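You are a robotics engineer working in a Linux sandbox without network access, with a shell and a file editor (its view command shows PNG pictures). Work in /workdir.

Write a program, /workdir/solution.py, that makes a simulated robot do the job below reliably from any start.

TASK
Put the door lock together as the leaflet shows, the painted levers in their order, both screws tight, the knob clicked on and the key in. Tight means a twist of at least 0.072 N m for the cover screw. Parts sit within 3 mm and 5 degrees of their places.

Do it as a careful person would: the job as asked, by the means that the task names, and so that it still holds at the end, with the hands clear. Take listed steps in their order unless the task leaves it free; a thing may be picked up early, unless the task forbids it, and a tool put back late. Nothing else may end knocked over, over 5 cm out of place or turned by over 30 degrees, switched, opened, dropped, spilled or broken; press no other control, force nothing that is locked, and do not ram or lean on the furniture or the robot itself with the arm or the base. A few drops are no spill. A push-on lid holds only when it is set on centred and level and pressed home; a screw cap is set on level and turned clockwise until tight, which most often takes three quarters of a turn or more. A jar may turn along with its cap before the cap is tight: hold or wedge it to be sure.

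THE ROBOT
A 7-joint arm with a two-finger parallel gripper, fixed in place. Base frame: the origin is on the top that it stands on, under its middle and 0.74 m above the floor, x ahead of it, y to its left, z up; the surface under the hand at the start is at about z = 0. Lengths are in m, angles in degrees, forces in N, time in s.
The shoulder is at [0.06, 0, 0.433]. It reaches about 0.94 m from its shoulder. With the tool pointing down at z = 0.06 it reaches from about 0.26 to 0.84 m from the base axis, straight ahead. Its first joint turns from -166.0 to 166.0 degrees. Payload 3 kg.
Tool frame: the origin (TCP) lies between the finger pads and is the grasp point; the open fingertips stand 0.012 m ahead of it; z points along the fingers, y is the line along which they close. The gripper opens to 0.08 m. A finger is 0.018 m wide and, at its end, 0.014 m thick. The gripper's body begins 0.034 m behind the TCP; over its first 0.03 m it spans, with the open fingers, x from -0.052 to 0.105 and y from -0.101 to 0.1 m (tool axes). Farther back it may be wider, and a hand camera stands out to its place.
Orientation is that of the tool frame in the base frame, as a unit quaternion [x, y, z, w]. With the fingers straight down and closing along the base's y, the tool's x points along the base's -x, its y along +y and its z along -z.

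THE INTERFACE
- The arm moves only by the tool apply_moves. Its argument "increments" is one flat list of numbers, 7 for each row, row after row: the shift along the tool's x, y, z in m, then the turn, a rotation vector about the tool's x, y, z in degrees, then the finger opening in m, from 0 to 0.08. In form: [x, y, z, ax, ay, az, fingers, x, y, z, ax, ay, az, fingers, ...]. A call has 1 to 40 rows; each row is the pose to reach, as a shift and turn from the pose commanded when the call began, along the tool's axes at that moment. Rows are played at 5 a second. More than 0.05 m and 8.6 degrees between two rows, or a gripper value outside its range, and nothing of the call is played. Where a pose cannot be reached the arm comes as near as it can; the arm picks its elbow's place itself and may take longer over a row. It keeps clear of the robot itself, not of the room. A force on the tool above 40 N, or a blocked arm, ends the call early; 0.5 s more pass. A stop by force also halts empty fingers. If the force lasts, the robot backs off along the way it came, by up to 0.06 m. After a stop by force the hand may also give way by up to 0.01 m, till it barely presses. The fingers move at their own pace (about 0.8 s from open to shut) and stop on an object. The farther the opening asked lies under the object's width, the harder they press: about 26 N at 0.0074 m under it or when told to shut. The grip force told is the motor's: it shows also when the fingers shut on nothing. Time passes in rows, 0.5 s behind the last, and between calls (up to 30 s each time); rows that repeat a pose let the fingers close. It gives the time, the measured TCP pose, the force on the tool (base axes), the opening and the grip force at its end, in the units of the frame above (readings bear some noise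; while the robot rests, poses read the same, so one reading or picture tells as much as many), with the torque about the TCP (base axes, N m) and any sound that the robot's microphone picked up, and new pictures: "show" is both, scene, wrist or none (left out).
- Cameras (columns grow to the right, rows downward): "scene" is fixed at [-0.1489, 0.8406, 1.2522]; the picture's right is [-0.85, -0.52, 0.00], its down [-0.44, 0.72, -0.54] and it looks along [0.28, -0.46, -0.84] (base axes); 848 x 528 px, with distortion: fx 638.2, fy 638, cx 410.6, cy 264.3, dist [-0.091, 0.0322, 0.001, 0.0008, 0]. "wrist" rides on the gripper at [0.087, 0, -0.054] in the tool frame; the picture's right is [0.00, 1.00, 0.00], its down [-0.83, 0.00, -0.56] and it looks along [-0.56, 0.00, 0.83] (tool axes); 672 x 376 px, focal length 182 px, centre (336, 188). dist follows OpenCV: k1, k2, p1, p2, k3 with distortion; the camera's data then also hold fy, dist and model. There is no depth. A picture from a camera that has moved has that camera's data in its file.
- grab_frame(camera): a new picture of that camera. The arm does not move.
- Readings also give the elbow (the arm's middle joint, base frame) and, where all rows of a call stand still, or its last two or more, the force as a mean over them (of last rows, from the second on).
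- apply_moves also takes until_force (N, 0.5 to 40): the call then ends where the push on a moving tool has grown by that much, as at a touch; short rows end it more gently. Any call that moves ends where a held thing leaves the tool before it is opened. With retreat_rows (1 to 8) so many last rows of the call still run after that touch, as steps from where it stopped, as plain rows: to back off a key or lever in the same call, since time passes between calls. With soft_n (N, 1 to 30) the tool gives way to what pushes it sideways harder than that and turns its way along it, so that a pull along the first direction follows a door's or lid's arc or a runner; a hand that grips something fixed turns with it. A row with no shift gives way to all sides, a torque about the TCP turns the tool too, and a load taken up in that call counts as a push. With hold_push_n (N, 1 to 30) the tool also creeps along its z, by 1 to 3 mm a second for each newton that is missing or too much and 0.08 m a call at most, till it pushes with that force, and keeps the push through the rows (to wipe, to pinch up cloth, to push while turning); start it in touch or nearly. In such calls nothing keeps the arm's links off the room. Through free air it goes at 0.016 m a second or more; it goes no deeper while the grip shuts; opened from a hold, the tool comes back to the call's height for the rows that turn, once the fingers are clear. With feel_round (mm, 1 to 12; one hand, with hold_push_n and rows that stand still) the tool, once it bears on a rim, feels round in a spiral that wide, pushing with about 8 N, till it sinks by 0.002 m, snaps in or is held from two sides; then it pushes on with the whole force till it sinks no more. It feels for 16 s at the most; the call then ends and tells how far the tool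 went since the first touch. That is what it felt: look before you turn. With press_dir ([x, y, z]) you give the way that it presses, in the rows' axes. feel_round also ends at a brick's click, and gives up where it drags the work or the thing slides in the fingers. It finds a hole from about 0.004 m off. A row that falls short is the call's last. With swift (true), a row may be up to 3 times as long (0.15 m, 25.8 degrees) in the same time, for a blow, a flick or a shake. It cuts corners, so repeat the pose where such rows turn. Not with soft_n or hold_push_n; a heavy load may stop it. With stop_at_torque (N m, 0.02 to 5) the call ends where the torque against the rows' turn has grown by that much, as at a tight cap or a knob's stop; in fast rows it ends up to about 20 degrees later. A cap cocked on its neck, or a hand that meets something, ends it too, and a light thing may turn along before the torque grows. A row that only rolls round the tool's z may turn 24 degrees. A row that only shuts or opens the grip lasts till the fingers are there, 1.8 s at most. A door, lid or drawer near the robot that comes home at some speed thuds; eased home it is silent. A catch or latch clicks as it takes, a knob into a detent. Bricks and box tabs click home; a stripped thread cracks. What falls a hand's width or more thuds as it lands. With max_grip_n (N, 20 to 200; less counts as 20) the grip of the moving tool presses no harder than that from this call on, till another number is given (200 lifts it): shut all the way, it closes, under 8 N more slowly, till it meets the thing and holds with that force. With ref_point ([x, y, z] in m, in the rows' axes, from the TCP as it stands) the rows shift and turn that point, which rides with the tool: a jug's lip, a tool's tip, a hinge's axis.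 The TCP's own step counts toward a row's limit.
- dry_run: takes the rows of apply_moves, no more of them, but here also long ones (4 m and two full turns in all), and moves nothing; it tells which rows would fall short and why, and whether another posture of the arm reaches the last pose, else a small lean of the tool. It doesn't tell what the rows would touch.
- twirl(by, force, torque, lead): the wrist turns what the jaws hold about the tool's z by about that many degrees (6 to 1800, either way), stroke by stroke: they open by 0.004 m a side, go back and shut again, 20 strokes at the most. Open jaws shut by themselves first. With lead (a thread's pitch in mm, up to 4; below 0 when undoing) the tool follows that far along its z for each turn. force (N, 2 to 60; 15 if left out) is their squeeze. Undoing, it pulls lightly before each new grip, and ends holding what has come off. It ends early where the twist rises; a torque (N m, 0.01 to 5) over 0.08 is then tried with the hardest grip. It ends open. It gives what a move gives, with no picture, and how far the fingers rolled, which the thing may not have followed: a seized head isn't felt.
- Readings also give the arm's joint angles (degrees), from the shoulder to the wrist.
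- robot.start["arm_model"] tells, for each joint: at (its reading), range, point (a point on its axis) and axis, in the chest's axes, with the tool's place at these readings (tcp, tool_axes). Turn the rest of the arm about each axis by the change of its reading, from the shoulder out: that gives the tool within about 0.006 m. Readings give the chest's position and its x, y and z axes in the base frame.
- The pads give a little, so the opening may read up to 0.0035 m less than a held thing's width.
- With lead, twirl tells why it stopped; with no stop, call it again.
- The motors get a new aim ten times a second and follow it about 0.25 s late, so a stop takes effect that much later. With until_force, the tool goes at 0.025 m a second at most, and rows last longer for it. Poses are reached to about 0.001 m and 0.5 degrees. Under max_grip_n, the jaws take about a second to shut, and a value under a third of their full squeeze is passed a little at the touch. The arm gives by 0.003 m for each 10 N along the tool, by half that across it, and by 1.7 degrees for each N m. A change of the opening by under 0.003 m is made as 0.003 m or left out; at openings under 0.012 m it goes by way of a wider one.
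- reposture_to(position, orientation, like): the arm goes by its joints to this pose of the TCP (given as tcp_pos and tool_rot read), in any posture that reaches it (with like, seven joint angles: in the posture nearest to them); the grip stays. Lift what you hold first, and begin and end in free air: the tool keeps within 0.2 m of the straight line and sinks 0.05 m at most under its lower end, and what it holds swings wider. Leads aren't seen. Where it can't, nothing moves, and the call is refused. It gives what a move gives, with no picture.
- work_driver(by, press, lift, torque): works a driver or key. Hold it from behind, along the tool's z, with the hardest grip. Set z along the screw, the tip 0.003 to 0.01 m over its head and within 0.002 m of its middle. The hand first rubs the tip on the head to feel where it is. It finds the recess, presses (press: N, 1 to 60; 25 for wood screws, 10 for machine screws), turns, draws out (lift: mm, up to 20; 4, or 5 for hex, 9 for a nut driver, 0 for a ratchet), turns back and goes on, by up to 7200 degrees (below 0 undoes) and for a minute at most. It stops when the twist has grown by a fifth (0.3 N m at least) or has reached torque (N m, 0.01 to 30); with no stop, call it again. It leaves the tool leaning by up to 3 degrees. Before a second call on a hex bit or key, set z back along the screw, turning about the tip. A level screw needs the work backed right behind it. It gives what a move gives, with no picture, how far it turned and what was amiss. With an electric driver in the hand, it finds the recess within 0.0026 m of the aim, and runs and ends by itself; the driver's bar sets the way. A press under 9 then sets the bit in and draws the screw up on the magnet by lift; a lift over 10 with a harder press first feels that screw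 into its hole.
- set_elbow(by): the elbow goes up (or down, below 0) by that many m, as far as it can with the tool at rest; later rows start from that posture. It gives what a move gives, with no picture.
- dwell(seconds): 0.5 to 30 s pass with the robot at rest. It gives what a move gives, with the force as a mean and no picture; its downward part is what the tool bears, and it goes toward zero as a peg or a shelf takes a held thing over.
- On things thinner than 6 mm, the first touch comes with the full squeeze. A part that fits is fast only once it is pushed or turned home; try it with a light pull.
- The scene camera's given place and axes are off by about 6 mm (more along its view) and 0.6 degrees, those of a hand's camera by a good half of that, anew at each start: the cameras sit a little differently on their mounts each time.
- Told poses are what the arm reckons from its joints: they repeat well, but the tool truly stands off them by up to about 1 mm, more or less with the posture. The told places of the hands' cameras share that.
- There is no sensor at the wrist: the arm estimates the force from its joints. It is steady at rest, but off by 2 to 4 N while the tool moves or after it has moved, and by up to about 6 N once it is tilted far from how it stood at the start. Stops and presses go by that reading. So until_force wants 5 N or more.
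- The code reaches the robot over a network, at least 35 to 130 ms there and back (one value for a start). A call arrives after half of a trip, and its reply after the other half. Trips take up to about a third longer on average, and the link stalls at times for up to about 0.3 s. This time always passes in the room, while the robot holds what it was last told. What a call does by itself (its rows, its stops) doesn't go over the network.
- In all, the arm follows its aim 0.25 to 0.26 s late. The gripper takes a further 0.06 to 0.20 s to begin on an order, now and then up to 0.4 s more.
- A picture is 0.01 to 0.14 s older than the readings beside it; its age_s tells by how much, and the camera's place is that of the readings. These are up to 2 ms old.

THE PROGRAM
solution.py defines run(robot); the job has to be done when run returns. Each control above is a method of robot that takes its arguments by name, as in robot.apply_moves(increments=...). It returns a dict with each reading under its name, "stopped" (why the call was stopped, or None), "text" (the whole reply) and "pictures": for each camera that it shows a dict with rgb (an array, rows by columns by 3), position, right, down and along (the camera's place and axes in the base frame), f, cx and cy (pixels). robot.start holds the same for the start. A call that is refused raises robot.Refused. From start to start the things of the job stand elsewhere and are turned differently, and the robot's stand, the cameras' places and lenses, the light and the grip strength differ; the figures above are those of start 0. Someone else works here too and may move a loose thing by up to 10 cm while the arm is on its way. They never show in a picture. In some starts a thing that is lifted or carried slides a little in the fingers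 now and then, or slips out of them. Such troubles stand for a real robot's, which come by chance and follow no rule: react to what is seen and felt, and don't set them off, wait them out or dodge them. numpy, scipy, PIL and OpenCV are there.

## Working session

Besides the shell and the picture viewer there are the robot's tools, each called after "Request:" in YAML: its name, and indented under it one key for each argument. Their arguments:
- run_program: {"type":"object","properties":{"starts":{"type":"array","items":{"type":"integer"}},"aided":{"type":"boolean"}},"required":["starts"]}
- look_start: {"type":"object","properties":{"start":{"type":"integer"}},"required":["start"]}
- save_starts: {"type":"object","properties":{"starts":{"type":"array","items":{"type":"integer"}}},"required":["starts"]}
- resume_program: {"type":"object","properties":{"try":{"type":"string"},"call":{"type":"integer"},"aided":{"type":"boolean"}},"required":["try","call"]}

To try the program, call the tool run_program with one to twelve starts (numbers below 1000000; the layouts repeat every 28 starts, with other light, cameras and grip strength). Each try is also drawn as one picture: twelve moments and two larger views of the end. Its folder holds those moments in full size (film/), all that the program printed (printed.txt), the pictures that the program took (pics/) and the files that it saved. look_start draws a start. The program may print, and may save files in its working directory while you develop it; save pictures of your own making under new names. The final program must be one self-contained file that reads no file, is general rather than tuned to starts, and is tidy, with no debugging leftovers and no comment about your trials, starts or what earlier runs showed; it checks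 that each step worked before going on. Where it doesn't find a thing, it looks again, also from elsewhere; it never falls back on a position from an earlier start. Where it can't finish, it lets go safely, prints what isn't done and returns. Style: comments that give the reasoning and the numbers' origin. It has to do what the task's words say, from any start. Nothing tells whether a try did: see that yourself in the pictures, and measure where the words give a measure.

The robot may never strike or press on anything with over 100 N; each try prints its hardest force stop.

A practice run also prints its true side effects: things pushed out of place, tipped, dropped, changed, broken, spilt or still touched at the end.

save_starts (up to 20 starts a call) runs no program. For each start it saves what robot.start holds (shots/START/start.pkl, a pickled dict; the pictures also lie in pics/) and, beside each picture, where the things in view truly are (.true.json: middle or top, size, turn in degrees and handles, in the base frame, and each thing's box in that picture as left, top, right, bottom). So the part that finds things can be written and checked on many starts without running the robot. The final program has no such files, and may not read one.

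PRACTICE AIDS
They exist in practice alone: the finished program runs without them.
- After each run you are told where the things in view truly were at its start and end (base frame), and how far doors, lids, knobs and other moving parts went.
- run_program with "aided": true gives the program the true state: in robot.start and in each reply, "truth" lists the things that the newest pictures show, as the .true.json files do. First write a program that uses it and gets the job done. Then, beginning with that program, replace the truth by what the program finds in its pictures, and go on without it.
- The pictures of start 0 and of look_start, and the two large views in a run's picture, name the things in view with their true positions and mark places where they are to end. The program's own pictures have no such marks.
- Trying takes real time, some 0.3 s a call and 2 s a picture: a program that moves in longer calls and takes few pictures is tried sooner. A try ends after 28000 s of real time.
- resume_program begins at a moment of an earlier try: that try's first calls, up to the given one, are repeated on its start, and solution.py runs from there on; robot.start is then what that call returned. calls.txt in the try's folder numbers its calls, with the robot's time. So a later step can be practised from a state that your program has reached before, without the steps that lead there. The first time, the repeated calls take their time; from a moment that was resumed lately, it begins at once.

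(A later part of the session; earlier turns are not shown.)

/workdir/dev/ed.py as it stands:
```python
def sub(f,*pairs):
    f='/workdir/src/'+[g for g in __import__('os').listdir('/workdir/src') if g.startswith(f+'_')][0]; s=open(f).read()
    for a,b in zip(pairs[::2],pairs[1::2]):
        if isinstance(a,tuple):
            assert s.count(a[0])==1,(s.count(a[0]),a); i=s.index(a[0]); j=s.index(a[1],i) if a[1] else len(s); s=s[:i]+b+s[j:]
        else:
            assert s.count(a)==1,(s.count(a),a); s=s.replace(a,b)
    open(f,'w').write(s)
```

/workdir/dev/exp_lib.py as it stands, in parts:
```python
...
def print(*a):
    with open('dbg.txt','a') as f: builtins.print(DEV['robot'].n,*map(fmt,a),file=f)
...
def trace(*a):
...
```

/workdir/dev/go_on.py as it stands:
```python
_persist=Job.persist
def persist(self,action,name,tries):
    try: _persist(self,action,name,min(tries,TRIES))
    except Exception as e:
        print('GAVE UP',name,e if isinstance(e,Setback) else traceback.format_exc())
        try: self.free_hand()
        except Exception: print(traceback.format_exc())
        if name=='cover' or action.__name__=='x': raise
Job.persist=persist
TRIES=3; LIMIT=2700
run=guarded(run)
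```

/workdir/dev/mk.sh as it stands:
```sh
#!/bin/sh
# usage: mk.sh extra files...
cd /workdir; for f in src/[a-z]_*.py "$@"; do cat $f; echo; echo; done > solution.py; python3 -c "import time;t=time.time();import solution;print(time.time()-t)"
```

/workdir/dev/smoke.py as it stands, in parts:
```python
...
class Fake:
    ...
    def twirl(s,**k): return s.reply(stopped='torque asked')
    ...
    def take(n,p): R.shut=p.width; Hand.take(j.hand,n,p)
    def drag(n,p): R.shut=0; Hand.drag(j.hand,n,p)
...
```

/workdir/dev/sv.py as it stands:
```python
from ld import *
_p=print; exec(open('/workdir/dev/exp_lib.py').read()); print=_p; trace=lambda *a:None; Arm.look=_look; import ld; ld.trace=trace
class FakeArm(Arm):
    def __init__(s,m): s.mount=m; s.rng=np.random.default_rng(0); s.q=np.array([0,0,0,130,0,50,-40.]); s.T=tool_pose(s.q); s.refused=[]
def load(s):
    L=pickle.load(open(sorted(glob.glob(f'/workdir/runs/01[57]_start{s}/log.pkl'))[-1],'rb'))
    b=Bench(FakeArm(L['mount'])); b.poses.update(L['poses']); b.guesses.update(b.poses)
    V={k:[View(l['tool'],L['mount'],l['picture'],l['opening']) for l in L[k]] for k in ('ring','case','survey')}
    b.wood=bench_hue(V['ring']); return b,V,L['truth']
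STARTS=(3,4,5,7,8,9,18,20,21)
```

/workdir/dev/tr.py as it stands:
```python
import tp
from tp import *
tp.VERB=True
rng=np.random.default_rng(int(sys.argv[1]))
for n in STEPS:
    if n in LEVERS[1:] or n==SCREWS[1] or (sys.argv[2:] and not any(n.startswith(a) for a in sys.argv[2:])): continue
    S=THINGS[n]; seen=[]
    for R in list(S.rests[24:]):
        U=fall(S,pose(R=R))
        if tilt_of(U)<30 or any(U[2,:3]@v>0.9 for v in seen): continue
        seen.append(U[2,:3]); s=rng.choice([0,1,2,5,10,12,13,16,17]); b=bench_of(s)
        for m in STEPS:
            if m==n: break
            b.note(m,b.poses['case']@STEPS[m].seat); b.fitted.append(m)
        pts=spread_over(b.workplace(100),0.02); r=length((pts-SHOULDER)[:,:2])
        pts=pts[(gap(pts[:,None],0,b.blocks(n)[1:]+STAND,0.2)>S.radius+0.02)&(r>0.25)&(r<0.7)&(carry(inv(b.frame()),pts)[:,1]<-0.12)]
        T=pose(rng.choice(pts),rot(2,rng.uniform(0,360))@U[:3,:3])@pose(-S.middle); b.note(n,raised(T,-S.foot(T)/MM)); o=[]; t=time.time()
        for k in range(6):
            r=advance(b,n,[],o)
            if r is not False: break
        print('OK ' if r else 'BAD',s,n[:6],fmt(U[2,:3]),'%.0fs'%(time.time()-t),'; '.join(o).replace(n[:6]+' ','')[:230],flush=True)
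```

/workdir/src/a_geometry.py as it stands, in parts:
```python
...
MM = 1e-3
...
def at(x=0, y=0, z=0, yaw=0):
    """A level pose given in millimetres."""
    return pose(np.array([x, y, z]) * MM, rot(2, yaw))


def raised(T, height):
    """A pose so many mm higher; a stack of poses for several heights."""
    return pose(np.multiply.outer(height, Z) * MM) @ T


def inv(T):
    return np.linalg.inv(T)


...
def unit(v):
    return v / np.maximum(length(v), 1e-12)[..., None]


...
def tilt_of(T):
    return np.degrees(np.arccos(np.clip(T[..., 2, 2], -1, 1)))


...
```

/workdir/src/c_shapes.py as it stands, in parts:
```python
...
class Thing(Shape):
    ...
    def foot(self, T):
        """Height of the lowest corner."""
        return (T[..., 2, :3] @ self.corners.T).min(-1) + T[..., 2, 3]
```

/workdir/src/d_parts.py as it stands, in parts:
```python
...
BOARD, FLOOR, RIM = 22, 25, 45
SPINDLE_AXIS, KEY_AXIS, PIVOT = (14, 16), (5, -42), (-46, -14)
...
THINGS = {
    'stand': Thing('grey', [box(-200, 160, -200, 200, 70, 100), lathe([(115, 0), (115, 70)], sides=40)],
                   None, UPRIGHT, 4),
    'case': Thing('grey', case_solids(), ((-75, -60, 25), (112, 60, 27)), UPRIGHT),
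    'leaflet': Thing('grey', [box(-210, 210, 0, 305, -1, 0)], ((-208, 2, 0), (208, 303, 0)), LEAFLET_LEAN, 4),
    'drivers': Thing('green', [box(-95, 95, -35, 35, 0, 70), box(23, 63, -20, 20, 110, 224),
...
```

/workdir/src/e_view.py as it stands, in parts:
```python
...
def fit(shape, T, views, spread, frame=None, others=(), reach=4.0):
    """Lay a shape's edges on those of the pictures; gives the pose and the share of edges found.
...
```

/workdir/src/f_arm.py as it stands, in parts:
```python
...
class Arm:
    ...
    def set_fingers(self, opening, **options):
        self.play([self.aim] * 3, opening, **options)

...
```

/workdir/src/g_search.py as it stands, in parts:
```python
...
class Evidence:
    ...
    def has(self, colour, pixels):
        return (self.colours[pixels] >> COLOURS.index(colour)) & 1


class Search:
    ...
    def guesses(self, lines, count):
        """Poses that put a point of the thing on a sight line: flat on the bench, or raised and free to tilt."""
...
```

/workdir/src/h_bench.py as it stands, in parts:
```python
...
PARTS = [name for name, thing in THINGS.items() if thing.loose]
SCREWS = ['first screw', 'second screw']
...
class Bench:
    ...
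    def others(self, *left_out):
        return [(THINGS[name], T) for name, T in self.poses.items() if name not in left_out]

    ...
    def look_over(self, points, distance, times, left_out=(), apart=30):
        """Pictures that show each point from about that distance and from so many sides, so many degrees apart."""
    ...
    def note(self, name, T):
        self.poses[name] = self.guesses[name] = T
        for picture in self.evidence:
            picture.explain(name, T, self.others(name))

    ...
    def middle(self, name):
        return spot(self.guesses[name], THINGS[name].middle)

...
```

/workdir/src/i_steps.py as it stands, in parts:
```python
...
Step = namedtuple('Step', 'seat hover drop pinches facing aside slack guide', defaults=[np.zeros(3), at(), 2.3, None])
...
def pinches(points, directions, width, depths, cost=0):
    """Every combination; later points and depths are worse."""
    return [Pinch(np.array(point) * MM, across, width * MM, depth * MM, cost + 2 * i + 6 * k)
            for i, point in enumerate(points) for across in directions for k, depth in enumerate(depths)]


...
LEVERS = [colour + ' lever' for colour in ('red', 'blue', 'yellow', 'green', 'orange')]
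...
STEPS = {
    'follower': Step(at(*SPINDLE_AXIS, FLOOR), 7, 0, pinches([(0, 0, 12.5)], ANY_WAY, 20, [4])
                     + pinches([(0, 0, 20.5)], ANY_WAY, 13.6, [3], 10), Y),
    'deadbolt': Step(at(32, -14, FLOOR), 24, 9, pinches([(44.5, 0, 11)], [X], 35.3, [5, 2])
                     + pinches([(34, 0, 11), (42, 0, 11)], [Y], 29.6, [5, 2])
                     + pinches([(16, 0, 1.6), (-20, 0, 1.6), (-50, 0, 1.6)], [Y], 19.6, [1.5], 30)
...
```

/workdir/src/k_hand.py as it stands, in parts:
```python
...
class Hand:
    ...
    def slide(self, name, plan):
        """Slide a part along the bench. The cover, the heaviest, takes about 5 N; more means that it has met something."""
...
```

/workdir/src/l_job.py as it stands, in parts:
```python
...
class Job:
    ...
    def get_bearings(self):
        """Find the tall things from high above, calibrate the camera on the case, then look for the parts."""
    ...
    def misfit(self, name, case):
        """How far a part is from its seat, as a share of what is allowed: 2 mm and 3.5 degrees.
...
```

```bash
cd /workdir/dev; cat > e1.py <<'EOF'
from ed import sub
sub('j',
'''        if abs(y[2]) < 0.6:
            x = unit(np.cross(y, down))
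''','''        if abs(y[2]) < 0.6:
            y = unit(y * [1, 1, 0]) if abs(y[2]) < 0.12 and tilt_of(T) > 50 else y
            x = unit(np.cross(y, down))
''')
sub('i',"+ pinches([(0, 0, 59.7)], [Y], 26, [6, 2], 15), -Y, guide='cover'),",
"""+ pinches([(0, 0, 59.7)], [Y], 26, [6, 2], 15) + pinches([(0, 0, 36)], [Y], 5.8, [2], 35),
                -Y, guide='cover'),""")
sub('l',
('        twist = 0.01 if THINGS[name].spins == 2 else 3\n','    def advance'),
'''        return self.sits(name, case, views)

    def sits(self, name, case, views):
        """Whether the pictures, in which the case has that pose, show the part in its seat."""
        bench, twist = self.bench, 0.01 if THINGS[name].spins == 2 else 3
        T, found = fit(THINGS[name], bench.poses[name], views, [1.5, 1.5, 0.5, 0.5, 0.5, twist], None, bench.others(name))
        bench.note(name, bench.poses['case'] @ inv(case) @ T)
        trace('check', name, found, self.misfit(name, bench.poses['case']), six(inv(case @ STEPS[name].seat) @ T), T)
        return found > 0.25 and self.misfit(name, bench.poses['case']) < 1

''',
'''        tight = 'torque asked' in str(arm.stopped)
        arm.aim, arm.opening = arm.T, 20 * MM
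''','''        tight = 'torque asked' in str(arm.stopped)
        self.driven[name] += (start - arm.T[2, 3]) / MM
        if tight and self.driven[name] < 1.6:
            # Stiff within two of its five turns, it has not seated but jammed: it is undone for a new start.
            start, tight = arm.T[2, 3], False
            arm.note(arm.robot.twirl(by=-720, force=25, lead=-0.8))
        arm.aim = arm.T
        arm.set_fingers(20 * MM)
''',
'start, tight = arm.T[2, 3], False','tight = False',
'        self.tight = []\n','        self.tight, self.driven = [], dict.fromkeys(SCREWS, 0)\n',
('    def assemble(self):','def run'),
'''    def fit_part(self, name):
        self.hand.failures = []
        self.persist(self.advance, name, 6)
        self.bench.fitted.append(name)
        trace('FITTED', name)

    def look_again(self, names):
        """See that later work has not knocked these parts out of their seats, and put back any that it has."""
        bench = self.bench
        points = np.array([bench.middle(name) * [1, 1, 0] + 50 * MM * Z for name in names])
        views = bench.look_over(points, 0.18, 3, PARTS + ['case'], 50)
        case, _ = fit(THINGS['case'], bench.poses['case'], views, CASE_SPREAD, None, bench.others('case'), 3)
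        for name in names:
            seated = bench.poses[name]
            if not self.sits(name, case, views):
                bench.fitted.remove(name)
                try:
                    self.fit_part(name)
                except Setback:
                    print(f'The {name} was seen in its seat, but may have left it since.')
                    bench.note(name, seated)
                    bench.fitted.append(name)

    def assemble(self):
        self.get_bearings()
        for name in STEPS:
            if name == 'cover':
                self.look_again(['follower', LEVERS[-1], 'snib', 'spring', 'latch bolt'])
            self.fit_part(name)
            # The cover would turn along with a single screw, so both go in before either is tightened.
            for screw in SCREWS if name == SCREWS[-1] else ():
                self.persist(self.tighten, screw, 3)
                self.tight.append(screw)
        self.look_again(['keep', 'key'])


''',
"[view], [1, 1, 0.7, 0.02, 0.02, 0.3], None","[view], CASE_SPREAD, None")
sub('k',"[view], [1, 1, 0.7, 0.02, 0.02, 0.3], None","[view], CASE_SPREAD, None",
'''

def likeliest_offset''','''
# The case is screwed down, yet it seems to shift by this much (mm, degrees) with the arm's posture.
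CASE_SPREAD = [1, 1, 0.7, 0.02, 0.02, 0.3]


def likeliest_offset''')
EOF
python3 e1.py; sed -i 's/TRIES=3; LIMIT=2700/TRIES=4; LIMIT=3900/' go_on.py; ./mk.sh; cat smoke.py | head -60; timeout -s INT 200 python3 tr.py 2 key ros
```

```text
1.6014294624328613
from sv import *
class Fake:
    class Refused(Exception): pass
    def __init__(s): s.q=np.array([0,0,0,130,0,50,-40.]); s.T=tool_pose(s.q); s.w=.08; s.clock=0; s.n=0; s.pics=0; s.start=s.reply(); s.shut=0
    def reply(s,**k): s.n+=1; return {'stopped':None,'text':'heard: snap','joint angles':s.q,'ft_force':[0,0,0],'tcp_pos':s.T[:3,3],'tool_rot':Rotation.from_matrix(s.T[:3,:3]).as_quat(),'gripper_width':s.w,'grip_force':0,'clock':s.clock,'pictures':{'wrist':dict(rgb=np.zeros((376,672,3),np.uint8),f=182,cx=336,cy=188,position=(s.T@TOLD_MOUNT)[:3,3],right=(s.T@TOLD_MOUNT)[:3,0],down=(s.T@TOLD_MOUNT)[:3,1],along=(s.T@TOLD_MOUNT)[:3,2])},**k}
    def apply_moves(s,increments,**k):
        r=np.reshape(increments,(-1,7)); assert len(r)<=40; P=s.T@pose(r[:,:3],turn(r[:,3:6])); D=inv(np.r_[[s.T],P[:-1]])@P
        assert length(D[:,:3,3]).max()<.05 and length(turn_of(D)).max()<8.6
        s.q=follow([s.q],P[::-4][::-1])[-1,0]; s.T=P[-1]; s.w=r[-1,6] or s.shut; s.clock+=.5+.2*len(r); s.pics+='show' in k; return s.reply()
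    def reposture_to(s,position,orientation,like): s.q=np.array(like); s.T=tool_pose(s.q); s.clock+=2; return s.reply()
    def dry_run(s,increments): return {'text':''}
    def twirl(s,**k): return s.reply(stopped='torque asked')
for st in map(int,sys.argv[1:]):
    R=Fake(); j=Job(R); b=j.bench; b.poses=pickle.load(open(f'poses/{st}.pkl','rb')); b.guesses=dict(b.poses); b.wood=np.zeros(2); b.unknown_height=60; t=time.time()
    j.get_bearings=lambda:None; rng=np.random.default_rng(0)
    ld.fit=lambda S,T,*a,**k:(T,.8 if rng.random()>.02 else .5)
    def seek(n,*a):
        b.merits[n]=1
        if n in b.guesses: T=b.guesses[n]; b.note(n,T if tilt_of(T)>20 or 'screw' not in n else pose(T[:3,3]))
        return n in b.poses
    b.seek=seek; b.weigh=lambda v:None; b.review=lambda n:None
    def take(n,p): R.shut=p.width; Hand.take(j.hand,n,p)
    def drag(n,p): R.shut=0; Hand.drag(j.hand,n,p)
    j.hand.take=take; j.hand.drag=drag
    try: j.assemble()
    except Setback as e: print(e); j.free_hand()
    print(st,'calls',R.n,'pics',R.pics,'sim %d cpu %d'%(R.clock,time.time()-t))
OK  16 key [1 0.1 0] 1s c47 w26+14 p52/-38
OK  5 key [0 1 0] 0s c23 w4+14 p52/-38
BAD 5 key [0 -0.2 -1] 17s slide [  0. -20.] p51 o36; park c85 w4+14 p52/-29 t90>80; slide [-30. -40.] p15 o14; park c59 w4+14 p52/52 t80>80; park c57 w4+14 p52/52 t80>80; park c57 w4+14 p52/52 t80>80
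BAD 17 key [0 -1 0.2] 14s park c56 w4+14 p52/52 t80>80; park c55 w4+14 p52/52 t80>80; park c54 w4+14 p52/52 t80>80; park c54 w4+14 p52/52 t80>80; park c54 w4+14 p52/52 t80>80; park c54 w4+14 p52/52 t80>80
OK  12 key [-1 0.1 0] 0s c39 w26+14 p52/-38
OK  2 rose [-1 0 0] 2s park c22 w40+14 p60/-15 t15>0; c5 w40+14 p0/0
OK  13 rose [0 0 -1] 8s park c125 w40+14 p-30/60 t90>90; park c22 w40+14 p60/-15 t15>0; c3 w40+14 p0/0
OK  17 rose [1 0 0] 3s park c22 w40+14 p60/-15 t15>0; c5 w40+14 p0/0
```

```bash
cd /workdir/dev; python3 - <<'EOF'
s=open('smoke.py').read()
s=s.replace("def take(n,p): R.shut=p.width; Hand.take(j.hand,n,p)","def take(n,p,e): R.shut=p.width; Hand.take(j.hand,n,p,e)").replace("def drag(n,p): R.shut=0; Hand.drag(j.hand,n,p)","def drag(n,p): R.shut=p.width; Hand.slide(j.hand,n,p)").replace("j.hand.drag=drag","j.hand.slide=drag")
s=s.replace("def twirl(s,**k): return","def twirl(s,**k): s.T=raised(s.T,-1); return")
open('smoke.py','w').write(s)
EOF
timeout -s INT 400 python3 smoke.py 8 2>&1 | tail -12 | cut -c1-200; ./mk.sh dev/exp_lib.py dev/go_on.py
```

```text
green lever: the hand cannot get at the green lever.
green lever: the hand cannot get at the green lever.
green lever: the hand cannot get at the green lever.
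green lever: the hand cannot get at the green lever.
green lever: the hand cannot get at the green lever.
green lever: the hand cannot get at the green lever.
no way on with the green lever
8 calls 389 pics 104 sim 550 cpu 26
1.238110065460205
```

```bash
cd /workdir/dev; cat > e1.py <<'EOF'
from ed import sub
sub('h','''        self.poses[name] = self.guesses[name] = T
''','''        T = raised(T, max(-THINGS[name].foot(T) / MM, 0)) if name in PARTS else T
        self.poses[name] = self.guesses[name] = T
''')
sub('i',"""    return Step(at(*PIVOT, height), RIM + 4 - height, 3,
                pinches([(x, (low + high) / 2, 1.2) for x in (38, 35, 42, 50, 58)], [Y], high - low, [3.2, 1.1]),
                -X, slack=2.8)""","""    points = [(x, (low + high) / 2, 1.2) for x in (38, 35, 42, 50, 58)]
    return Step(at(*PIVOT, height), RIM + 4 - height, 3, pinches(points, [Y], high - low, [3.2, 1.1, 0.4, -0.3]),
                -X, slack=2.8)""")
EOF
python3 e1.py; ./mk.sh; timeout -s INT 400 python3 smoke.py 8 2>&1 | tail -12 | cut -c1-200; ./mk.sh dev/exp_lib.py dev/go_on.py
```

```text
1.1570463180541992
first screw: the first screw did not come tight.
second screw: the second screw did not come tight.
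8 calls 940 pics 257 sim 1297 cpu 29
1.4178311824798584
```

Request:
run_program:
  starts: [87,92,93,98,104,107,111,88,102,109,90]
  aided: true

```text
start 87: the program ran to its end; ended at 2445 s after 1281 calls; force stops 1, the hardest at 40 N; side effects: none; picture: runs/022_start87/film.png
truly, at the start (base frame, m): deadbolt middle [0.497, 0.369, 0.01], turned 105.0 degrees; red-painted lock lever middle [0.294, 0.371, 0.016], turned -85.0 degrees; blue-painted lock lever middle [0.138, 0.358, 0.016], turned -85.0 degrees; yellow-painted lock lever middle [0.344, 0.375, 0.016], turned -85.0 degrees; green-painted lock lever middle [0.242, 0.367, 0.016], turned -85.0 degrees; orange-painted lock lever middle [0.189, 0.362, 0.016], turned -85.0 degrees; latch bolt middle [0.126, 0.451, 0.009], turned 41.0 degrees; lock cover middle [0.145, -0.25, 0.007], turned -106.0 degrees; follower middle [0.441, 0.042, 0.011], turned -17.0 degrees; latch spring middle [0.317, 0.286, 0.013], turned 87.0 degrees; snib middle [0.481, -0.087, 0.01], turned -116.0 degrees; square spindle middle [0.281, -0.294, 0.033], turned -101.0 degrees; door key middle [0.277, -0.339, 0.042], turned -101.0 degrees; knob rose middle [0.376, 0.159, 0.008], turned -105.0 degrees; cover screw middle [0.484, -0.056, 0.004], turned 162.0 degrees; cover screw middle [0.4, -0.368, 0.008], turned -163.0 degrees
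truly, at the end (base frame, m): deadbolt middle [0.301, -0.048, 0.035], turned -90.0 degrees; latch bolt middle [0.355, -0.062, 0.034], turned -90.0 degrees; lock cover middle [0.315, -0.015, 0.052], turned -90.0 degrees; bolt keep middle [0.315, -0.114, 0.036], turned -90.0 degrees; snib middle [0.38, -0.047, 0.035], turned -90.0 degrees; door key middle [0.271, -0.02, 0.062], turned -90.0 degrees; knob rose middle [0.33, -0.029, 0.053], turned 180.0 degrees; cover screw middle [0.331, -0.075, 0.044], turned -168.0 degrees; cover screw middle [0.333, 0.047, 0.044], turned -132.0 degrees; oval door knob middle [0.331, -0.029, 0.082], turned -90.0 degrees; pin block middle [0.283, -0.283, 0.012], turned -101.0 degrees; cross screwdriver middle [0.473, -0.268, 0.101], turned -77.0 degrees; tool block middle [0.483, -0.308, 0.035], turned -77.0 degrees; electric cross screwdriver middle [0.492, -0.35, 0.159], turned -77.0 degrees; leaflet middle [0.617, 0.067, 0.133], turned -91.0 degrees
truly, parts that move: way bar (green end pushed in: it drives in; red: o slides from -5 (shut) to 5 (open) mm: 5 at the start, 5 to 5 on the way, 5 at the end

start 92: the program ran to its end; ended at 2252 s after 1245 calls; force stops 0; side effects: none; picture: runs/022_start92/film.png
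truly, at the start (base frame, m): deadbolt middle [0.359, 0.094, 0.028], turned 118.0 degrees; red-painted lock lever middle [0.358, 0.052, 0.021], turned -97.0 degrees; blue-painted lock lever middle [0.202, 0.07, 0.016], turned -97.0 degrees; yellow-painted lock lever middle [0.407, 0.046, 0.016], turned -97.0 degrees; green-painted lock lever middle [0.305, 0.058, 0.016], turned -97.0 degrees; orange-painted lock lever middle [0.253, 0.064, 0.016], turned -97.0 degrees; latch bolt middle [0.208, -0.295, 0.009], turned -92.0 degrees; lock cover middle [0.182, -0.556, 0.007], turned -126.0 degrees; bolt keep middle [0.333, -0.774, 0.012], turned -90.0 degrees; follower middle [0.468, -0.466, 0.011], turned 39.0 degrees; latch spring middle [0.073, -0.176, 0.007], turned 74.0 degrees; snib middle [0.46, -0.321, 0.01], turned -123.0 degrees; square spindle middle [0.376, -0.601, 0.033], turned -81.0 degrees; door key middle [0.387, -0.645, 0.042], turned -81.0 degrees; knob rose middle [0.461, -0.384, 0.005], turned 35.0 degrees; oval door knob middle [0.585, 0.098, 0.024], turned 126.0 degrees
truly, at the end (base frame, m): deadbolt middle [0.301, -0.348, 0.035], turned -90.0 degrees; lock cover middle [0.316, -0.315, 0.052], turned -90.0 degrees; bolt keep middle [0.315, -0.414, 0.036], turned -90.0 degrees; snib middle [0.38, -0.347, 0.035], turned -89.0 degrees; door key middle [0.273, -0.32, 0.062], turned -91.0 degrees; knob rose middle [0.33, -0.329, 0.053], turned 15.0 degrees; cover screw middle [0.331, -0.375, 0.044], turned 56.0 degrees; oval door knob middle [0.331, -0.329, 0.082], turned 89.0 degrees; ribbed board middle [0.298, -0.014, 0.008], turned -97.0 degrees; pin block middle [0.374, -0.59, 0.012], turned -81.0 degrees
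truly, parts that move: way bar (green end pushed in: it drives in; red: o slides from -5 (shut) to 5 (open) mm: 5 at the start, 5 to 5 on the way, 5 at the end

start 93: the program ran to its end; ended at 2572 s after 1560 calls; force stops 0; side effects: lock key is still touched; picture: runs/022_start93/film.png
truly, at the start (base frame, m): deadbolt middle [0.309, 0.059, 0.023], turned -177.0 degrees; red-painted lock lever middle [0.342, 0.119, 0.016], turned -92.0 degrees; blue-painted lock lever middle [0.185, 0.125, 0.016], turned -92.0 degrees; yellow-painted lock lever middle [0.392, 0.117, 0.016], turned -92.0 degrees; green-painted lock lever middle [0.29, 0.121, 0.016], turned -92.0 degrees; orange-painted lock lever middle [0.236, 0.123, 0.016], turned -92.0 degrees; latch bolt middle [0.39, -0.074, 0.019], turned -39.0 degrees; lock cover middle [0.185, -0.556, 0.007], turned -90.0 degrees; bolt keep middle [0.228, -0.733, 0.012], turned 115.0 degrees; follower middle [0.369, -0.194, 0.011], turned -178.0 degrees; latch spring middle [0.268, -0.107, 0.007], turned 6.0 degrees; snib middle [0.399, -0.351, 0.01], turned -10.0 degrees; square spindle middle [0.357, -0.558, 0.033], turned -76.0 degrees; door key middle [0.371, -0.6, 0.042], turned -76.0 degrees; knob rose middle [0.496, 0.104, 0.005], turned 76.0 degrees; cover screw middle [0.15, -0.548, 0.009], turned 20.0 degrees
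truly, at the end (base frame, m): deadbolt middle [0.251, -0.298, 0.035], turned -90.0 degrees; lock cover middle [0.267, -0.265, 0.052], turned -92.0 degrees; bolt keep middle [0.265, -0.364, 0.036], turned -90.0 degrees; snib middle [0.33, -0.297, 0.035], turned -91.0 degrees; door key middle [0.231, -0.27, 0.096], turned 90.0 degrees; knob rose middle [0.28, -0.279, 0.053], turned 130.0 degrees; cover screw middle [0.281, -0.325, 0.044], turned 124.0 degrees; cover screw middle [0.227, -0.249, 0.051], turned 122.0 degrees; oval door knob middle [0.281, -0.279, 0.082], turned -90.0 degrees; pin block middle [0.354, -0.547, 0.012], turned -76.0 degrees; leaflet middle [0.559, -0.198, 0.133], turned -92.0 degrees; ribbed board middle [0.288, 0.049, 0.008], turned -92.0 degrees; cross screwdriver middle [0.487, -0.503, 0.101], turned -78.0 degrees; tool block middle [0.495, -0.543, 0.035], turned -78.0 degrees; way bar (green end pushed in: it drives in; red: o middle [0.498, -0.586, 0.108], slid to 0.005 (shut -0.005, open 0.005); electric cross screwdriver middle [0.503, -0.586, 0.159], turned -78.0 degrees
truly, parts that move: way bar (green end pushed in: it drives in; red: o slides from -5 (shut) to 5 (open) mm: 5 at the start, 5 to 5 on the way, 5 at the end

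start 98: the program ran to its end; ended at 2564 s after 1694 calls; force stops 0; side effects: knob rose is still touched; picture: runs/022_start98/film.png
truly, at the start (base frame, m): deadbolt middle [0.283, 0.394, 0.012], turned -88.0 degrees; red-painted lock lever middle [0.299, 0.256, 0.016], turned -48.0 degrees; blue-painted lock lever middle [0.182, 0.151, 0.016], turned -48.0 degrees; yellow-painted lock lever middle [0.335, 0.29, 0.016], turned -48.0 degrees; green-painted lock lever middle [0.26, 0.221, 0.016], turned -48.0 degrees; orange-painted lock lever middle [0.22, 0.185, 0.016], turned -48.0 degrees; latch bolt middle [0.297, -0.112, 0.009], turned 178.0 degrees; lock cover middle [0.564, -0.357, 0.007], turned -67.0 degrees; bolt keep middle [0.721, -0.495, 0.012], turned 64.0 degrees; follower middle [0.357, -0.19, 0.011], turned -154.0 degrees; latch spring middle [0.612, 0.048, 0.007], turned 55.0 degrees; snib middle [0.628, -0.003, 0.01], turned -52.0 degrees; square spindle middle [0.714, -0.264, 0.033], turned -69.0 degrees; door key middle [0.734, -0.304, 0.042], turned -69.0 degrees; knob rose middle [0.489, 0.149, 0.01], turned 119.0 degrees; oval door knob middle [0.157, -0.186, 0.024], turned -49.0 degrees
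truly, at the end (base frame, m): deadbolt middle [0.53, -0.103, 0.035], turned -45.0 degrees; blue-painted lock lever middle [0.181, 0.152, 0.016], turned -51.0 degrees; latch bolt middle [0.576, -0.075, 0.034], turned -45.0 degrees; lock cover middle [0.515, -0.072, 0.052], turned -47.0 degrees; bolt keep middle [0.586, -0.141, 0.036], turned -45.0 degrees; follower middle [0.541, -0.066, 0.038], turned -45.0 degrees; snib middle [0.585, -0.047, 0.035], turned -46.0 degrees; square spindle middle [0.535, -0.072, 0.053], turned 45.0 degrees; door key middle [0.435, -0.154, 0.019], turned 134.0 degrees; knob rose middle [0.54, -0.068, 0.088], turned 141.0 degrees; cover screw middle [0.485, -0.014, 0.044], turned -91.0 degrees; oval door knob middle [0.157, -0.186, 0.024], turned -49.0 degrees; pin block middle [0.71, -0.252, 0.012], turned -69.0 degrees; leaflet middle [0.699, 0.156, 0.133], turned -46.0 degrees; cross screwdriver middle [0.848, -0.135, 0.101], turned -65.0 degrees; ribbed board middle [0.318, 0.178, 0.008], turned -50.0 degrees

start 104: the program ran to its end; ended at 2906 s after 1806 calls; force stops 1, the hardest at 46 N; side effects: none; picture: runs/022_start104/film.png
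truly, at the start (base frame, m): deadbolt middle [0.417, 0.413, 0.02], turned 173.0 degrees; red-painted lock lever middle [0.377, 0.466, 0.03], turned -91.0 degrees; blue-painted lock lever middle [0.22, 0.468, 0.016], turned -90.0 degrees; yellow-painted lock lever middle [0.427, 0.465, 0.027], turned -89.0 degrees; green-painted lock lever middle [0.325, 0.469, 0.016], turned -90.0 degrees; orange-painted lock lever middle [0.272, 0.468, 0.016], turned -90.0 degrees; latch bolt middle [0.196, 0.478, 0.021], turned -126.0 degrees; lock cover middle [0.207, -0.175, 0.007], turned -87.0 degrees; follower middle [0.38, 0.208, 0.011], turned -67.0 degrees; latch spring middle [0.537, 0.526, 0.007], turned 44.0 degrees; snib middle [0.453, -0.063, 0.01], turned 33.0 degrees; square spindle middle [0.349, -0.189, 0.033], turned -93.0 degrees; door key middle [0.35, -0.235, 0.042], turned -93.0 degrees; knob rose middle [0.162, 0.163, 0.005], turned 179.0 degrees; cover screw middle [0.434, 0.152, 0.008], turned 29.0 degrees; cover screw middle [0.288, -0.191, 0.008], turned -90.0 degrees
truly, at the end (base frame, m): deadbolt middle [0.301, 0.051, 0.035], turned -91.0 degrees; blue-painted lock lever middle [0.334, -0.403, 0.001], turned -135.0 degrees; latch bolt middle [0.355, 0.039, 0.034], turned -90.0 degrees; lock cover middle [0.311, 0.083, 0.052], turned -88.0 degrees; follower middle [0.38, 0.208, 0.011], turned -67.0 degrees; latch spring middle [0.116, 0.561, 0.007], turned -160.0 degrees; snib middle [0.381, 0.053, 0.035], turned -88.0 degrees; square spindle middle [0.349, -0.189, 0.033], turned -93.0 degrees; door key middle [0.35, -0.235, 0.042], turned -93.0 degrees; knob rose middle [0.162, 0.163, 0.005], turned 179.0 degrees; cover screw middle [0.305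, 0.127, 0.051], turned -148.0 degrees; oval door knob middle [0.228, 0.214, 0.024], turned 72.0 degrees; pin block middle [0.349, -0.178, 0.012], turned -93.0 degrees; leaflet middle [0.611, 0.114, 0.133], turned -93.0 degrees; tool block middle [0.459, -0.228, 0.035], turned -91.0 degrees; electric cross screwdriver middle [0.457, -0.271, 0.159], turned -91.0 degrees

start 107: the program ran to its end; ended at 2216 s after 1249 calls; force stops 2, the hardest at 47 N; side effects: lock key is still touched; picture: runs/022_start107/film.png
truly, at the start (base frame, m): deadbolt middle [0.399, 0.265, 0.019], turned -137.0 degrees; red-painted lock lever middle [0.349, 0.177, 0.016], turned -105.0 degrees; blue-painted lock lever middle [0.198, 0.218, 0.016], turned -105.0 degrees; yellow-painted lock lever middle [0.398, 0.164, 0.016], turned -105.0 degrees; green-painted lock lever middle [0.299, 0.191, 0.016], turned -105.0 degrees; orange-painted lock lever middle [0.247, 0.205, 0.016], turned -105.0 degrees; latch bolt middle [0.335, 0.104, 0.025], turned 85.0 degrees; lock cover middle [0.155, -0.445, 0.007], turned -90.0 degrees; bolt keep middle [0.264, -0.641, 0.012], turned -92.0 degrees; follower middle [0.489, 0.119, 0.011], turned -42.0 degrees; latch spring middle [0.163, -0.186, 0.007], turned -161.0 degrees; snib middle [0.457, -0.095, 0.01], turned -4.0 degrees; square spindle middle [0.39, -0.46, 0.033], turned -89.0 degrees; door key middle [0.395, -0.505, 0.042], turned -89.0 degrees; knob rose middle [0.204, -0.095, 0.005], turned 167.0 degrees; oval door knob middle [0.396, -0.088, 0.024], turned -169.0 degrees
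truly, at the end (base frame, m): deadbolt middle [0.301, -0.247, 0.035], turned -90.0 degrees; latch bolt middle [0.355, -0.262, 0.034], turned -90.0 degrees; lock cover middle [0.315, -0.214, 0.052], turned -90.0 degrees; bolt keep middle [0.315, -0.324, 0.045], turned 90.0 degrees; follower middle [0.336, -0.229, 0.036], turned -91.0 degrees; snib middle [0.38, -0.247, 0.035], turned -89.0 degrees; square spindle middle [0.296, -0.42, 0.033], turned 81.0 degrees; door key middle [0.273, -0.219, 0.093], turned -90.0 degrees; knob rose middle [0.204, -0.095, 0.005], turned 167.0 degrees; cover screw middle [0.333, -0.153, 0.044], turned 160.0 degrees; cover screw middle [0.331, -0.275, 0.044], turned -74.0 degrees; oval door knob middle [0.396, -0.088, 0.024], turned -169.0 degrees; pin block middle [0.295, -0.43, 0.012], turned 81.0 degrees; leaflet middle [0.604, -0.135, 0.133], turned -95.0 degrees; ribbed board middle [0.281, 0.121, 0.008], turned -105.0 degrees

start 111: the program ran to its end; ended at 2375 s after 1244 calls; force stops 0; side effects: none; picture: runs/022_start111/film.png
truly, at the start (base frame, m): deadbolt middle [0.253, 0.505, 0.027], turned -74.0 degrees; red-painted lock lever middle [0.371, 0.542, 0.016], turned -90.0 degrees; blue-painted lock lever middle [0.212, 0.542, 0.016], turned -87.0 degrees; yellow-painted lock lever middle [0.422, 0.542, 0.016], turned -90.0 degrees; green-painted lock lever middle [0.319, 0.542, 0.016], turned -90.0 degrees; orange-painted lock lever middle [0.266, 0.541, 0.022], turned -91.0 degrees; latch bolt middle [0.375, 0.538, 0.026], turned -88.0 degrees; lock cover middle [0.233, -0.082, 0.007], turned -83.0 degrees; bolt keep middle [0.289, -0.318, 0.012], turned 173.0 degrees; follower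 middle [0.271, 0.304, 0.011], turned -41.0 degrees; latch spring middle [0.129, 0.436, 0.007], turned 44.0 degrees; snib middle [0.436, 0.049, 0.01], turned -163.0 degrees; square spindle middle [0.37, -0.078, 0.033], turned -99.0 degrees; door key middle [0.367, -0.123, 0.042], turned -99.0 degrees; knob rose middle [0.44, 0.648, 0.005], turned -118.0 degrees; cover screw middle [0.424, 0.277, 0.008], turned -19.0 degrees
truly, at the end (base frame, m): lock cover middle [0.315, 0.185, 0.052], turned -91.0 degrees; bolt keep middle [0.315, 0.085, 0.036], turned -90.0 degrees; snib middle [0.38, 0.153, 0.035], turned -90.0 degrees; door key middle [0.546, -0.194, 0.003], turned -30.0 degrees; knob rose middle [0.332, 0.171, 0.053], turned -137.0 degrees; oval door knob middle [0.331, 0.171, 0.082], turned -90.0 degrees; way bar (green end pushed in: it drives in; red: o middle [0.492, -0.147, 0.108], slid to 0.005 (shut -0.005, open 0.005); electric cross screwdriver middle [0.496, -0.146, 0.159], turned -74.0 degrees; electric cross screwdriver shaft middle [0.497, -0.145, 0.055], turned to 0.0 degrees (shut 0.0, open 360.0); tool block middle [0.485, -0.104, 0.035], turned -74.0 degrees; cross screwdriver middle [0.473, -0.065, 0.101], turned -74.0 degrees; pin block middle [0.372, -0.067, 0.012], turned -99.0 degrees
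truly, parts that move: way bar (green end pushed in: it drives in; red: o slides from -5 (shut) to 5 (open) mm: 5 at the start, 5 to 5 on the way, 5 at the end; electric cross screwdriver shaft turns from 0 (shut) to 360 (open) degrees: 0 at the start, 0 to 0 on the way, 0 at the end

start 88: the program ran to its end; ended at 1898 s after 1133 calls; force stops 1, the hardest at 40 N; side effects: none; picture: runs/022_start88/film.png
truly, at the start (base frame, m): deadbolt middle [0.091, 0.731, 0.013], turned -55.0 degrees; red-painted lock lever middle [0.312, 0.692, 0.016], turned -84.0 degrees; blue-painted lock lever middle [0.157, 0.675, 0.016], turned -84.0 degrees; yellow-painted lock lever middle [0.362, 0.697, 0.016], turned -84.0 degrees; green-painted lock lever middle [0.26, 0.686, 0.016], turned -84.0 degrees; orange-painted lock lever middle [0.208, 0.68, 0.016], turned -84.0 degrees; latch bolt middle [0.124, 0.565, 0.015], turned 52.0 degrees; lock cover middle [0.196, 0.027, 0.007], turned -88.0 degrees; bolt keep middle [0.333, -0.166, 0.012], turned -24.0 degrees; follower middle [0.448, 0.321, 0.011], turned 84.0 degrees; latch spring middle [0.398, 0.553, 0.013], turned -26.0 degrees; snib middle [0.46, 0.221, 0.01], turned -45.0 degrees; square spindle middle [0.389, 0.025, 0.033], turned -71.0 degrees; door key middle [0.408, -0.016, 0.042], turned -71.0 degrees; knob rose middle [0.566, 0.624, 0.005], turned -7.0 degrees; oval door knob middle [0.451, 0.389, 0.024], turned 130.0 degrees
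truly, at the end (base frame, m): deadbolt middle [0.301, 0.252, 0.035], turned -90.0 degrees; latch bolt middle [0.355, 0.238, 0.034], turned -90.0 degrees; lock cover middle [0.315, 0.284, 0.052], turned -90.0 degrees; bolt keep middle [0.315, 0.185, 0.036], turned -90.0 degrees; door key middle [0.271, 0.28, 0.062], turned -90.0 degrees; knob rose middle [0.635, 0.592, 0.005], turned -1.0 degrees; cover screw middle [0.331, 0.225, 0.044], turned -76.0 degrees; cover screw middle [0.328, 0.356, 0.051], turned -117.0 degrees; oval door knob middle [0.331, 0.271, 0.082], turned -89.0 degrees; ribbed board middle [0.269, 0.615, 0.008], turned -84.0 degrees; pin block middle [0.385, 0.036, 0.012], turned -71.0 degrees; leaflet middle [0.618, 0.338, 0.133], turned -91.0 degrees; cross screwdriver middle [0.499, 0.049, 0.101], turned -92.0 degrees; tool block middle [0.497, 0.008, 0.035], turned -92.0 degrees

start 102: the program ran to its end; ended at 2535 s after 1392 calls; force stops 1, the hardest at 40 N; side effects: none; picture: runs/022_start102/film.png
truly, at the start (base frame, m): deadbolt middle [0.0, 0.368, 0.027], turned -126.0 degrees; red-painted lock lever middle [0.042, 0.387, 0.016], turned -7.0 degrees; blue-painted lock lever middle [0.022, 0.231, 0.016], turned -7.0 degrees; yellow-painted lock lever middle [0.047, 0.43, 0.016], turned -14.0 degrees; green-painted lock lever middle [0.031, 0.335, 0.029], turned -7.0 degrees; orange-painted lock lever middle [0.028, 0.282, 0.016], turned -7.0 degrees; latch bolt middle [0.038, 0.491, 0.012], turned 146.0 degrees; lock cover middle [0.609, 0.125, 0.007], turned -33.0 degrees; bolt keep middle [0.799, 0.191, 0.012], turned 25.0 degrees; follower middle [0.31, 0.449, 0.011], turned 19.0 degrees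; latch spring middle [0.29, 0.369, 0.007], turned -169.0 degrees; snib middle [0.283, 0.282, 0.01], turned 98.0 degrees; square spindle middle [0.696, 0.307, 0.033], turned -4.0 degrees; door key middle [0.741, 0.307, 0.042], turned -4.0 degrees; knob rose middle [0.379, 0.061, 0.005], turned 66.0 degrees; cover screw middle [0.567, 0.122, 0.021], turned 54.0 degrees
truly, at the end (base frame, m): deadbolt middle [0.449, 0.301, 0.035], turned 0.0 degrees; orange-painted lock lever middle [0.029, 0.316, 0.016], turned -4.0 degrees; latch bolt middle [0.463, 0.355, 0.034], turned 0.0 degrees; lock cover middle [0.416, 0.314, 0.052], turned 0.0 degrees; bolt keep middle [0.515, 0.315, 0.036], turned 0.0 degrees; door key middle [0.421, 0.271, 0.062], turned 1.0 degrees; knob rose middle [0.429, 0.331, 0.053], turned 37.0 degrees; cover screw middle [0.475, 0.331, 0.044], turned 61.0 degrees; oval door knob middle [0.429, 0.331, 0.082], turned -1.0 degrees; pin block middle [0.685, 0.307, 0.012], turned -4.0 degrees; cross screwdriver middle [0.68, 0.512, 0.101], turned 0.0 degrees; way bar (green end pushed in: it drives in; red: o middle [0.764, 0.507, 0.108], slid to 0.005 (shut -0.005, open 0.005); electric cross screwdriver middle [0.764, 0.512, 0.159], turned 0.0 degrees; tool block middle [0.721, 0.512, 0.035], turned 0.0 degrees; electric cross screwdriver shaft middle [0.764, 0.512, 0.055], turned to 0.0 degrees (shut 0.0, open 360.0); leaflet middle [0.396, 0.604, 0.133], turned -2.0 degrees
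truly, parts that move: way bar (green end pushed in: it drives in; red: o slides from -5 (shut) to 5 (open) mm: 5 at the start, 5 to 5 on the way, 5 at the end; electric cross screwdriver shaft turns from 0 (shut) to 360 (open) degrees: 0 at the start, 0 to 0 on the way, 0 at the end

start 109: the program ran to its end; ended at 2075 s after 1185 calls; force stops 1, the hardest at 40 N; side effects: none; picture: runs/022_start109/film.png
truly, at the start (base frame, m): deadbolt middle [0.153, 0.509, 0.023], turned -106.0 degrees; red-painted lock lever middle [0.311, 0.731, 0.016], turned -84.0 degrees; blue-painted lock lever middle [0.155, 0.716, 0.016], turned -84.0 degrees; yellow-painted lock lever middle [0.361, 0.736, 0.016], turned -84.0 degrees; green-painted lock lever middle [0.259, 0.726, 0.016], turned -84.0 degrees; orange-painted lock lever middle [0.206, 0.721, 0.016], turned -84.0 degrees; latch bolt middle [0.273, 0.574, 0.019], turned 177.0 degrees; lock cover middle [0.254, 0.147, 0.007], turned -85.0 degrees; bolt keep middle [0.411, -0.075, 0.012], turned 96.0 degrees; follower middle [0.424, 0.365, 0.011], turned 155.0 degrees; latch spring middle [0.457, 0.246, 0.007], turned -60.0 degrees; snib middle [0.467, 0.455, 0.01], turned -178.0 degrees; square spindle middle [0.375, 0.13, 0.033], turned -90.0 degrees; door key middle [0.379, 0.085, 0.042], turned -90.0 degrees; knob rose middle [0.133, 0.458, 0.005], turned -134.0 degrees; cover screw middle [0.261, 0.039, 0.008], turned 100.0 degrees
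truly, at the end (base frame, m): deadbolt middle [0.301, 0.352, 0.035], turned -90.0 degrees; latch bolt middle [0.355, 0.339, 0.034], turned -90.0 degrees; lock cover middle [0.316, 0.385, 0.052], turned -90.0 degrees; bolt keep middle [0.315, 0.286, 0.036], turned -90.0 degrees; snib middle [0.38, 0.353, 0.035], turned -90.0 degrees; square spindle middle [0.331, 0.371, 0.053], turned -1.0 degrees; door key middle [0.275, 0.381, 0.062], turned -81.0 degrees; knob rose middle [0.332, 0.371, 0.053], turned -67.0 degrees; cover screw middle [0.333, 0.447, 0.044], turned 89.0 degrees; cover screw middle [0.331, 0.325, 0.045], turned 91.0 degrees; oval door knob middle [0.316, 0.396, 0.068], turned 34.0 degrees; pin block middle [0.375, 0.141, 0.012], turned -90.0 degrees; cross screwdriver middle [0.465, 0.114, 0.101], turned -69.0 degrees; tool block middle [0.48, 0.076, 0.035], turned -69.0 degrees; electric cross screwdriver middle [0.495, 0.035, 0.159], turned -69.0 degrees; leaflet middle [0.616, 0.41, 0.133], turned -90.0 degrees
truly, parts that move: way bar (green end pushed in: it drives in; red: o slides from -5 (shut) to 5 (open) mm: 5 at the start, 5 to 5 on the way, 5 at the end

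start 90: the program ran to its end; ended at 2028 s after 1194 calls; force stops 0; side effects: none; picture: runs/022_start90/film.png
truly, at the start (base frame, m): deadbolt middle [0.386, 0.61, 0.026], turned 163.0 degrees; red-painted lock lever middle [0.306, 0.771, 0.016], turned -81.0 degrees; blue-painted lock lever middle [0.152, 0.745, 0.016], turned -81.0 degrees; yellow-painted lock lever middle [0.356, 0.779, 0.016], turned -81.0 degrees; green-painted lock lever middle [0.255, 0.762, 0.016], turned -81.0 degrees; orange-painted lock lever middle [0.203, 0.754, 0.016], turned -81.0 degrees; latch bolt middle [0.153, 0.76, 0.026], turned -134.0 degrees; lock cover middle [0.247, 0.128, 0.007], turned -82.0 degrees; bolt keep middle [0.265, -0.006, 0.012], turned -92.0 degrees; follower middle [0.285, 0.506, 0.011], turned -153.0 degrees; latch spring middle [0.385, 0.499, 0.007], turned 175.0 degrees; snib middle [0.478, 0.363, 0.01], turned -128.0 degrees; square spindle middle [0.368, 0.122, 0.033], turned -89.0 degrees; door key middle [0.373, 0.078, 0.042], turned -89.0 degrees; knob rose middle [0.453, 0.485, 0.005], turned -29.0 degrees; cover screw middle [0.332, -0.046, 0.008], turned -153.0 degrees
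truly, at the end (base frame, m): deadbolt middle [0.301, 0.352, 0.035], turned -90.0 degrees; lock cover middle [0.315, 0.386, 0.052], turned -90.0 degrees; bolt keep middle [0.315, 0.286, 0.036], turned -90.0 degrees; door key middle [0.272, 0.38, 0.062], turned -91.0 degrees; knob rose middle [0.332, 0.371, 0.053], turned 36.0 degrees; cover screw middle [0.337, 0.459, 0.051], turned 15.0 degrees; cover screw middle [0.331, 0.325, 0.044], turned 147.0 degrees; oval door knob middle [0.331, 0.371, 0.082], turned 90.0 degrees; ribbed board middle [0.267, 0.685, 0.008], turned -82.0 degrees; leaflet middle [0.62, 0.414, 0.133], turned -90.0 degrees; pin block middle [0.368, 0.134, 0.012], turned -88.0 degrees; cross screwdriver middle [0.477, 0.115, 0.101], turned -101.0 degrees; tool block middle [0.47, 0.075, 0.035], turned -101.0 degrees
```

```bash
cd /workdir/dev; for s in 87 92 93 98 104 107 111 88 102 109 90; do echo "== $s"; grep -E "^[0-9]+ ([a-z ]+: |GAVE|The |While|Stopped)|Error" ../runs/022_start$s/dbg.txt | cut -c1-75 | awk '{k=$0; sub(/^[0-9]+ /,"",k); if(k==p){printf ",%s",$1} else {printf "\n%s",$0}; p=k}'; echo; done | grep -v '^$'
```

```text
== 87
188 deadbolt: the part slipped out of the fingers.
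1055 second screw: the second screw did not come tight.
1274 The lock is put together.
== 92
203 deadbolt: the part slipped out of the fingers.,225
1189 knob: the knob would not go into its seat.
1244 The lock is put together.
== 93
184 deadbolt: the deadbolt cannot be set down as it is held.
384 blue lever: the part slipped out of the fingers.
613 spring: the spring is no longer where it was.
850 cover: the cover would not go into its seat.
1079 first screw: the part slipped out of the fingers.
1101 first screw: the fingers did not shut on the first screw.,1123
1137 first screw: the hand cannot get at the first screw.
1138 GAVE UP first screw no way on with the first screw
1187 first screw: the first screw did not come tight.,1198,1209
1210 GAVE UP first screw no way on with the first screw
1408 rose: the part slipped out of the fingers.
== 98
279 blue lever: the fingers met something beside the blue lever.
292 blue lever: the hand cannot get at the blue lever.,301
327 blue lever: the fingers did not shut on the blue lever.
330 GAVE UP blue lever no way on with the blue lever
352 yellow lever: the fingers met something beside the yellow lever.
564 spring: the fingers met something beside the spring.
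974 second screw: the second screw would not go into its seat.
998 second screw: the fingers met something beside the second screw.,1143
1220 second screw: the second screw would not go into its seat.
1231 GAVE UP second screw no way on with the second screw
1254 second screw: the second screw did not come tight.,1265,1276
1277 GAVE UP second screw no way on with the second screw
1332 key: the fingers met something beside the key.
1652 rose: the rose would not go into its seat.
== 104
147 follower: the fingers met something beside the follower.,165,182,203
206 GAVE UP follower no way on with the follower
262 red lever: the fingers met something beside the red lever.,278,297
386 blue lever: the fingers met something beside the blue lever.,405
486 blue lever: the blue lever would not go into its seat.
513 blue lever: the fingers met something beside the blue lever.
516 GAVE UP blue lever no way on with the blue lever
535 yellow lever: the fingers met something beside the yellow lever.
659 orange lever: the fingers met something beside the orange lever.
751 spring: the hand cannot get at the spring.,877,882,911
912 GAVE UP spring no way on with the spring
926 latch bolt: the fingers met something beside the latch bolt.,943
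957 latch bolt: the latch bolt is no longer where it was.
973 latch bolt: the fingers met something beside the latch bolt.
976 GAVE UP latch bolt no way on with the latch bolt
1014 follower: the fingers met something beside the follower.,1037,1055,1075
1078 GAVE UP follower no way on with the follower
1098 orange lever: the fingers met something beside the orange lever.
1137 orange lever: the fingers did not shut on the orange lever.
1148 orange lever: the hand cannot get at the orange lever.
1166 orange lever: the fingers met something beside the orange lever.
1169 GAVE UP orange lever no way on with the orange lever
1210 spring: the camera cannot be brought to see the place.,1211,1212,1213
1214 GAVE UP spring no way on with the spring
1271 latch bolt: the latch bolt is no longer where it was.
1291 latch bolt: the fingers did not shut on the latch bolt.
1394 cover: the fingers met something beside the cover.
1430 cover: the fingers met something beside the keep.
1535 first screw: the fingers met something beside the first screw.
1670 second screw: the fingers did not shut on the second screw.
1694 second screw: the fingers met something beside the second screw.
1718 second screw: the fingers did not shut on the second screw.,1742
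1745 GAVE UP second screw no way on with the second screw
1761 first screw: the first screw did not come tight.,1772,1783
1784 GAVE UP first screw no way on with the first screw
1795 second screw: the second screw did not come tight.
== 107
306 blue lever: the fingers met something beside the blue lever.,329
547 spring: the spring is no longer where it was.
562 spring: the hand cannot get at the spring.,580,587
588 GAVE UP spring no way on with the spring
647 spring: the hand cannot get at the spring.,657,671,683
684 GAVE UP spring no way on with the spring
816 first screw: the first screw did not come tight.,828,839
840 GAVE UP first screw no way on with the first screw
1011 key: the key would not go into its seat.,1130
1175 key: the hand did not arrive (stopped in row 4: the force on the tool 
== 111
198 deadbolt: the deadbolt cannot be set down as it is held.
423 green lever: the part slipped out of the fingers.
926 second screw: the second screw did not come tight.,941,952
953 GAVE UP second screw no way on with the second screw
1020 key: the part slipped out of the fingers.
1028 key: the hand cannot get at the key.,1044,1055
1056 GAVE UP key no way on with the key
1215 key: the hand cannot get at the key.,1225,1232,1241
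1242 GAVE UP key no way on with the key
1243 The lock is put together.
== 88
482 latch bolt: the fingers did not shut on the latch bolt.
544 latch bolt: the part slipped out of the fingers.
770 first screw: the first screw did not come tight.,781,792
793 GAVE UP first screw no way on with the first screw
828 keep: the part slipped out of the fingers.
1048 rose: the rose is no longer where it was.
1057 rose: the hand cannot get at the rose.,1064,1071
1072 GAVE UP rose no way on with the rose
1127 The lock is put together.
== 102
214 red lever: the fingers met something beside the yellow lever.,243
313 red lever: the fingers did not shut on the yellow lever.
450 blue lever: the arm would come too near its own body.,472
479 blue lever: the hand cannot get at the blue lever.
500 blue lever: the arm would come too near its own body.
501 GAVE UP blue lever no way on with the blue lever
589 orange lever: the arm would come too near its own body.,602,616,626
627 GAVE UP orange lever no way on with the orange lever
817 latch bolt: the latch bolt would not go into its seat.
935 orange lever: the arm would come too near its own body.,954,970,985
986 GAVE UP orange lever no way on with the orange lever
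1166 second screw: the second screw did not come tight.,1177,1188
1189 GAVE UP second screw no way on with the second screw
1390 The lock is put together.
== 109
158 follower: the hand did not arrive (stopped in row 2: the held thing lef
821 first screw: the first screw cannot be set down as it is held.
1129 knob: the part slipped out of the fingers.
1145 knob: the fingers met something beside the knob.
1167 knob: the fingers did not shut on the knob.
1176 knob: the hand cannot get at the knob.
1177 GAVE UP knob no way on with the knob
1184 The lock is put together.
== 90
756 cover: the cover is no longer where it was.
933 first screw: the first screw did not come tight.,944,955
956 GAVE UP first screw no way on with the first screw
1192 The lock is put together.
```

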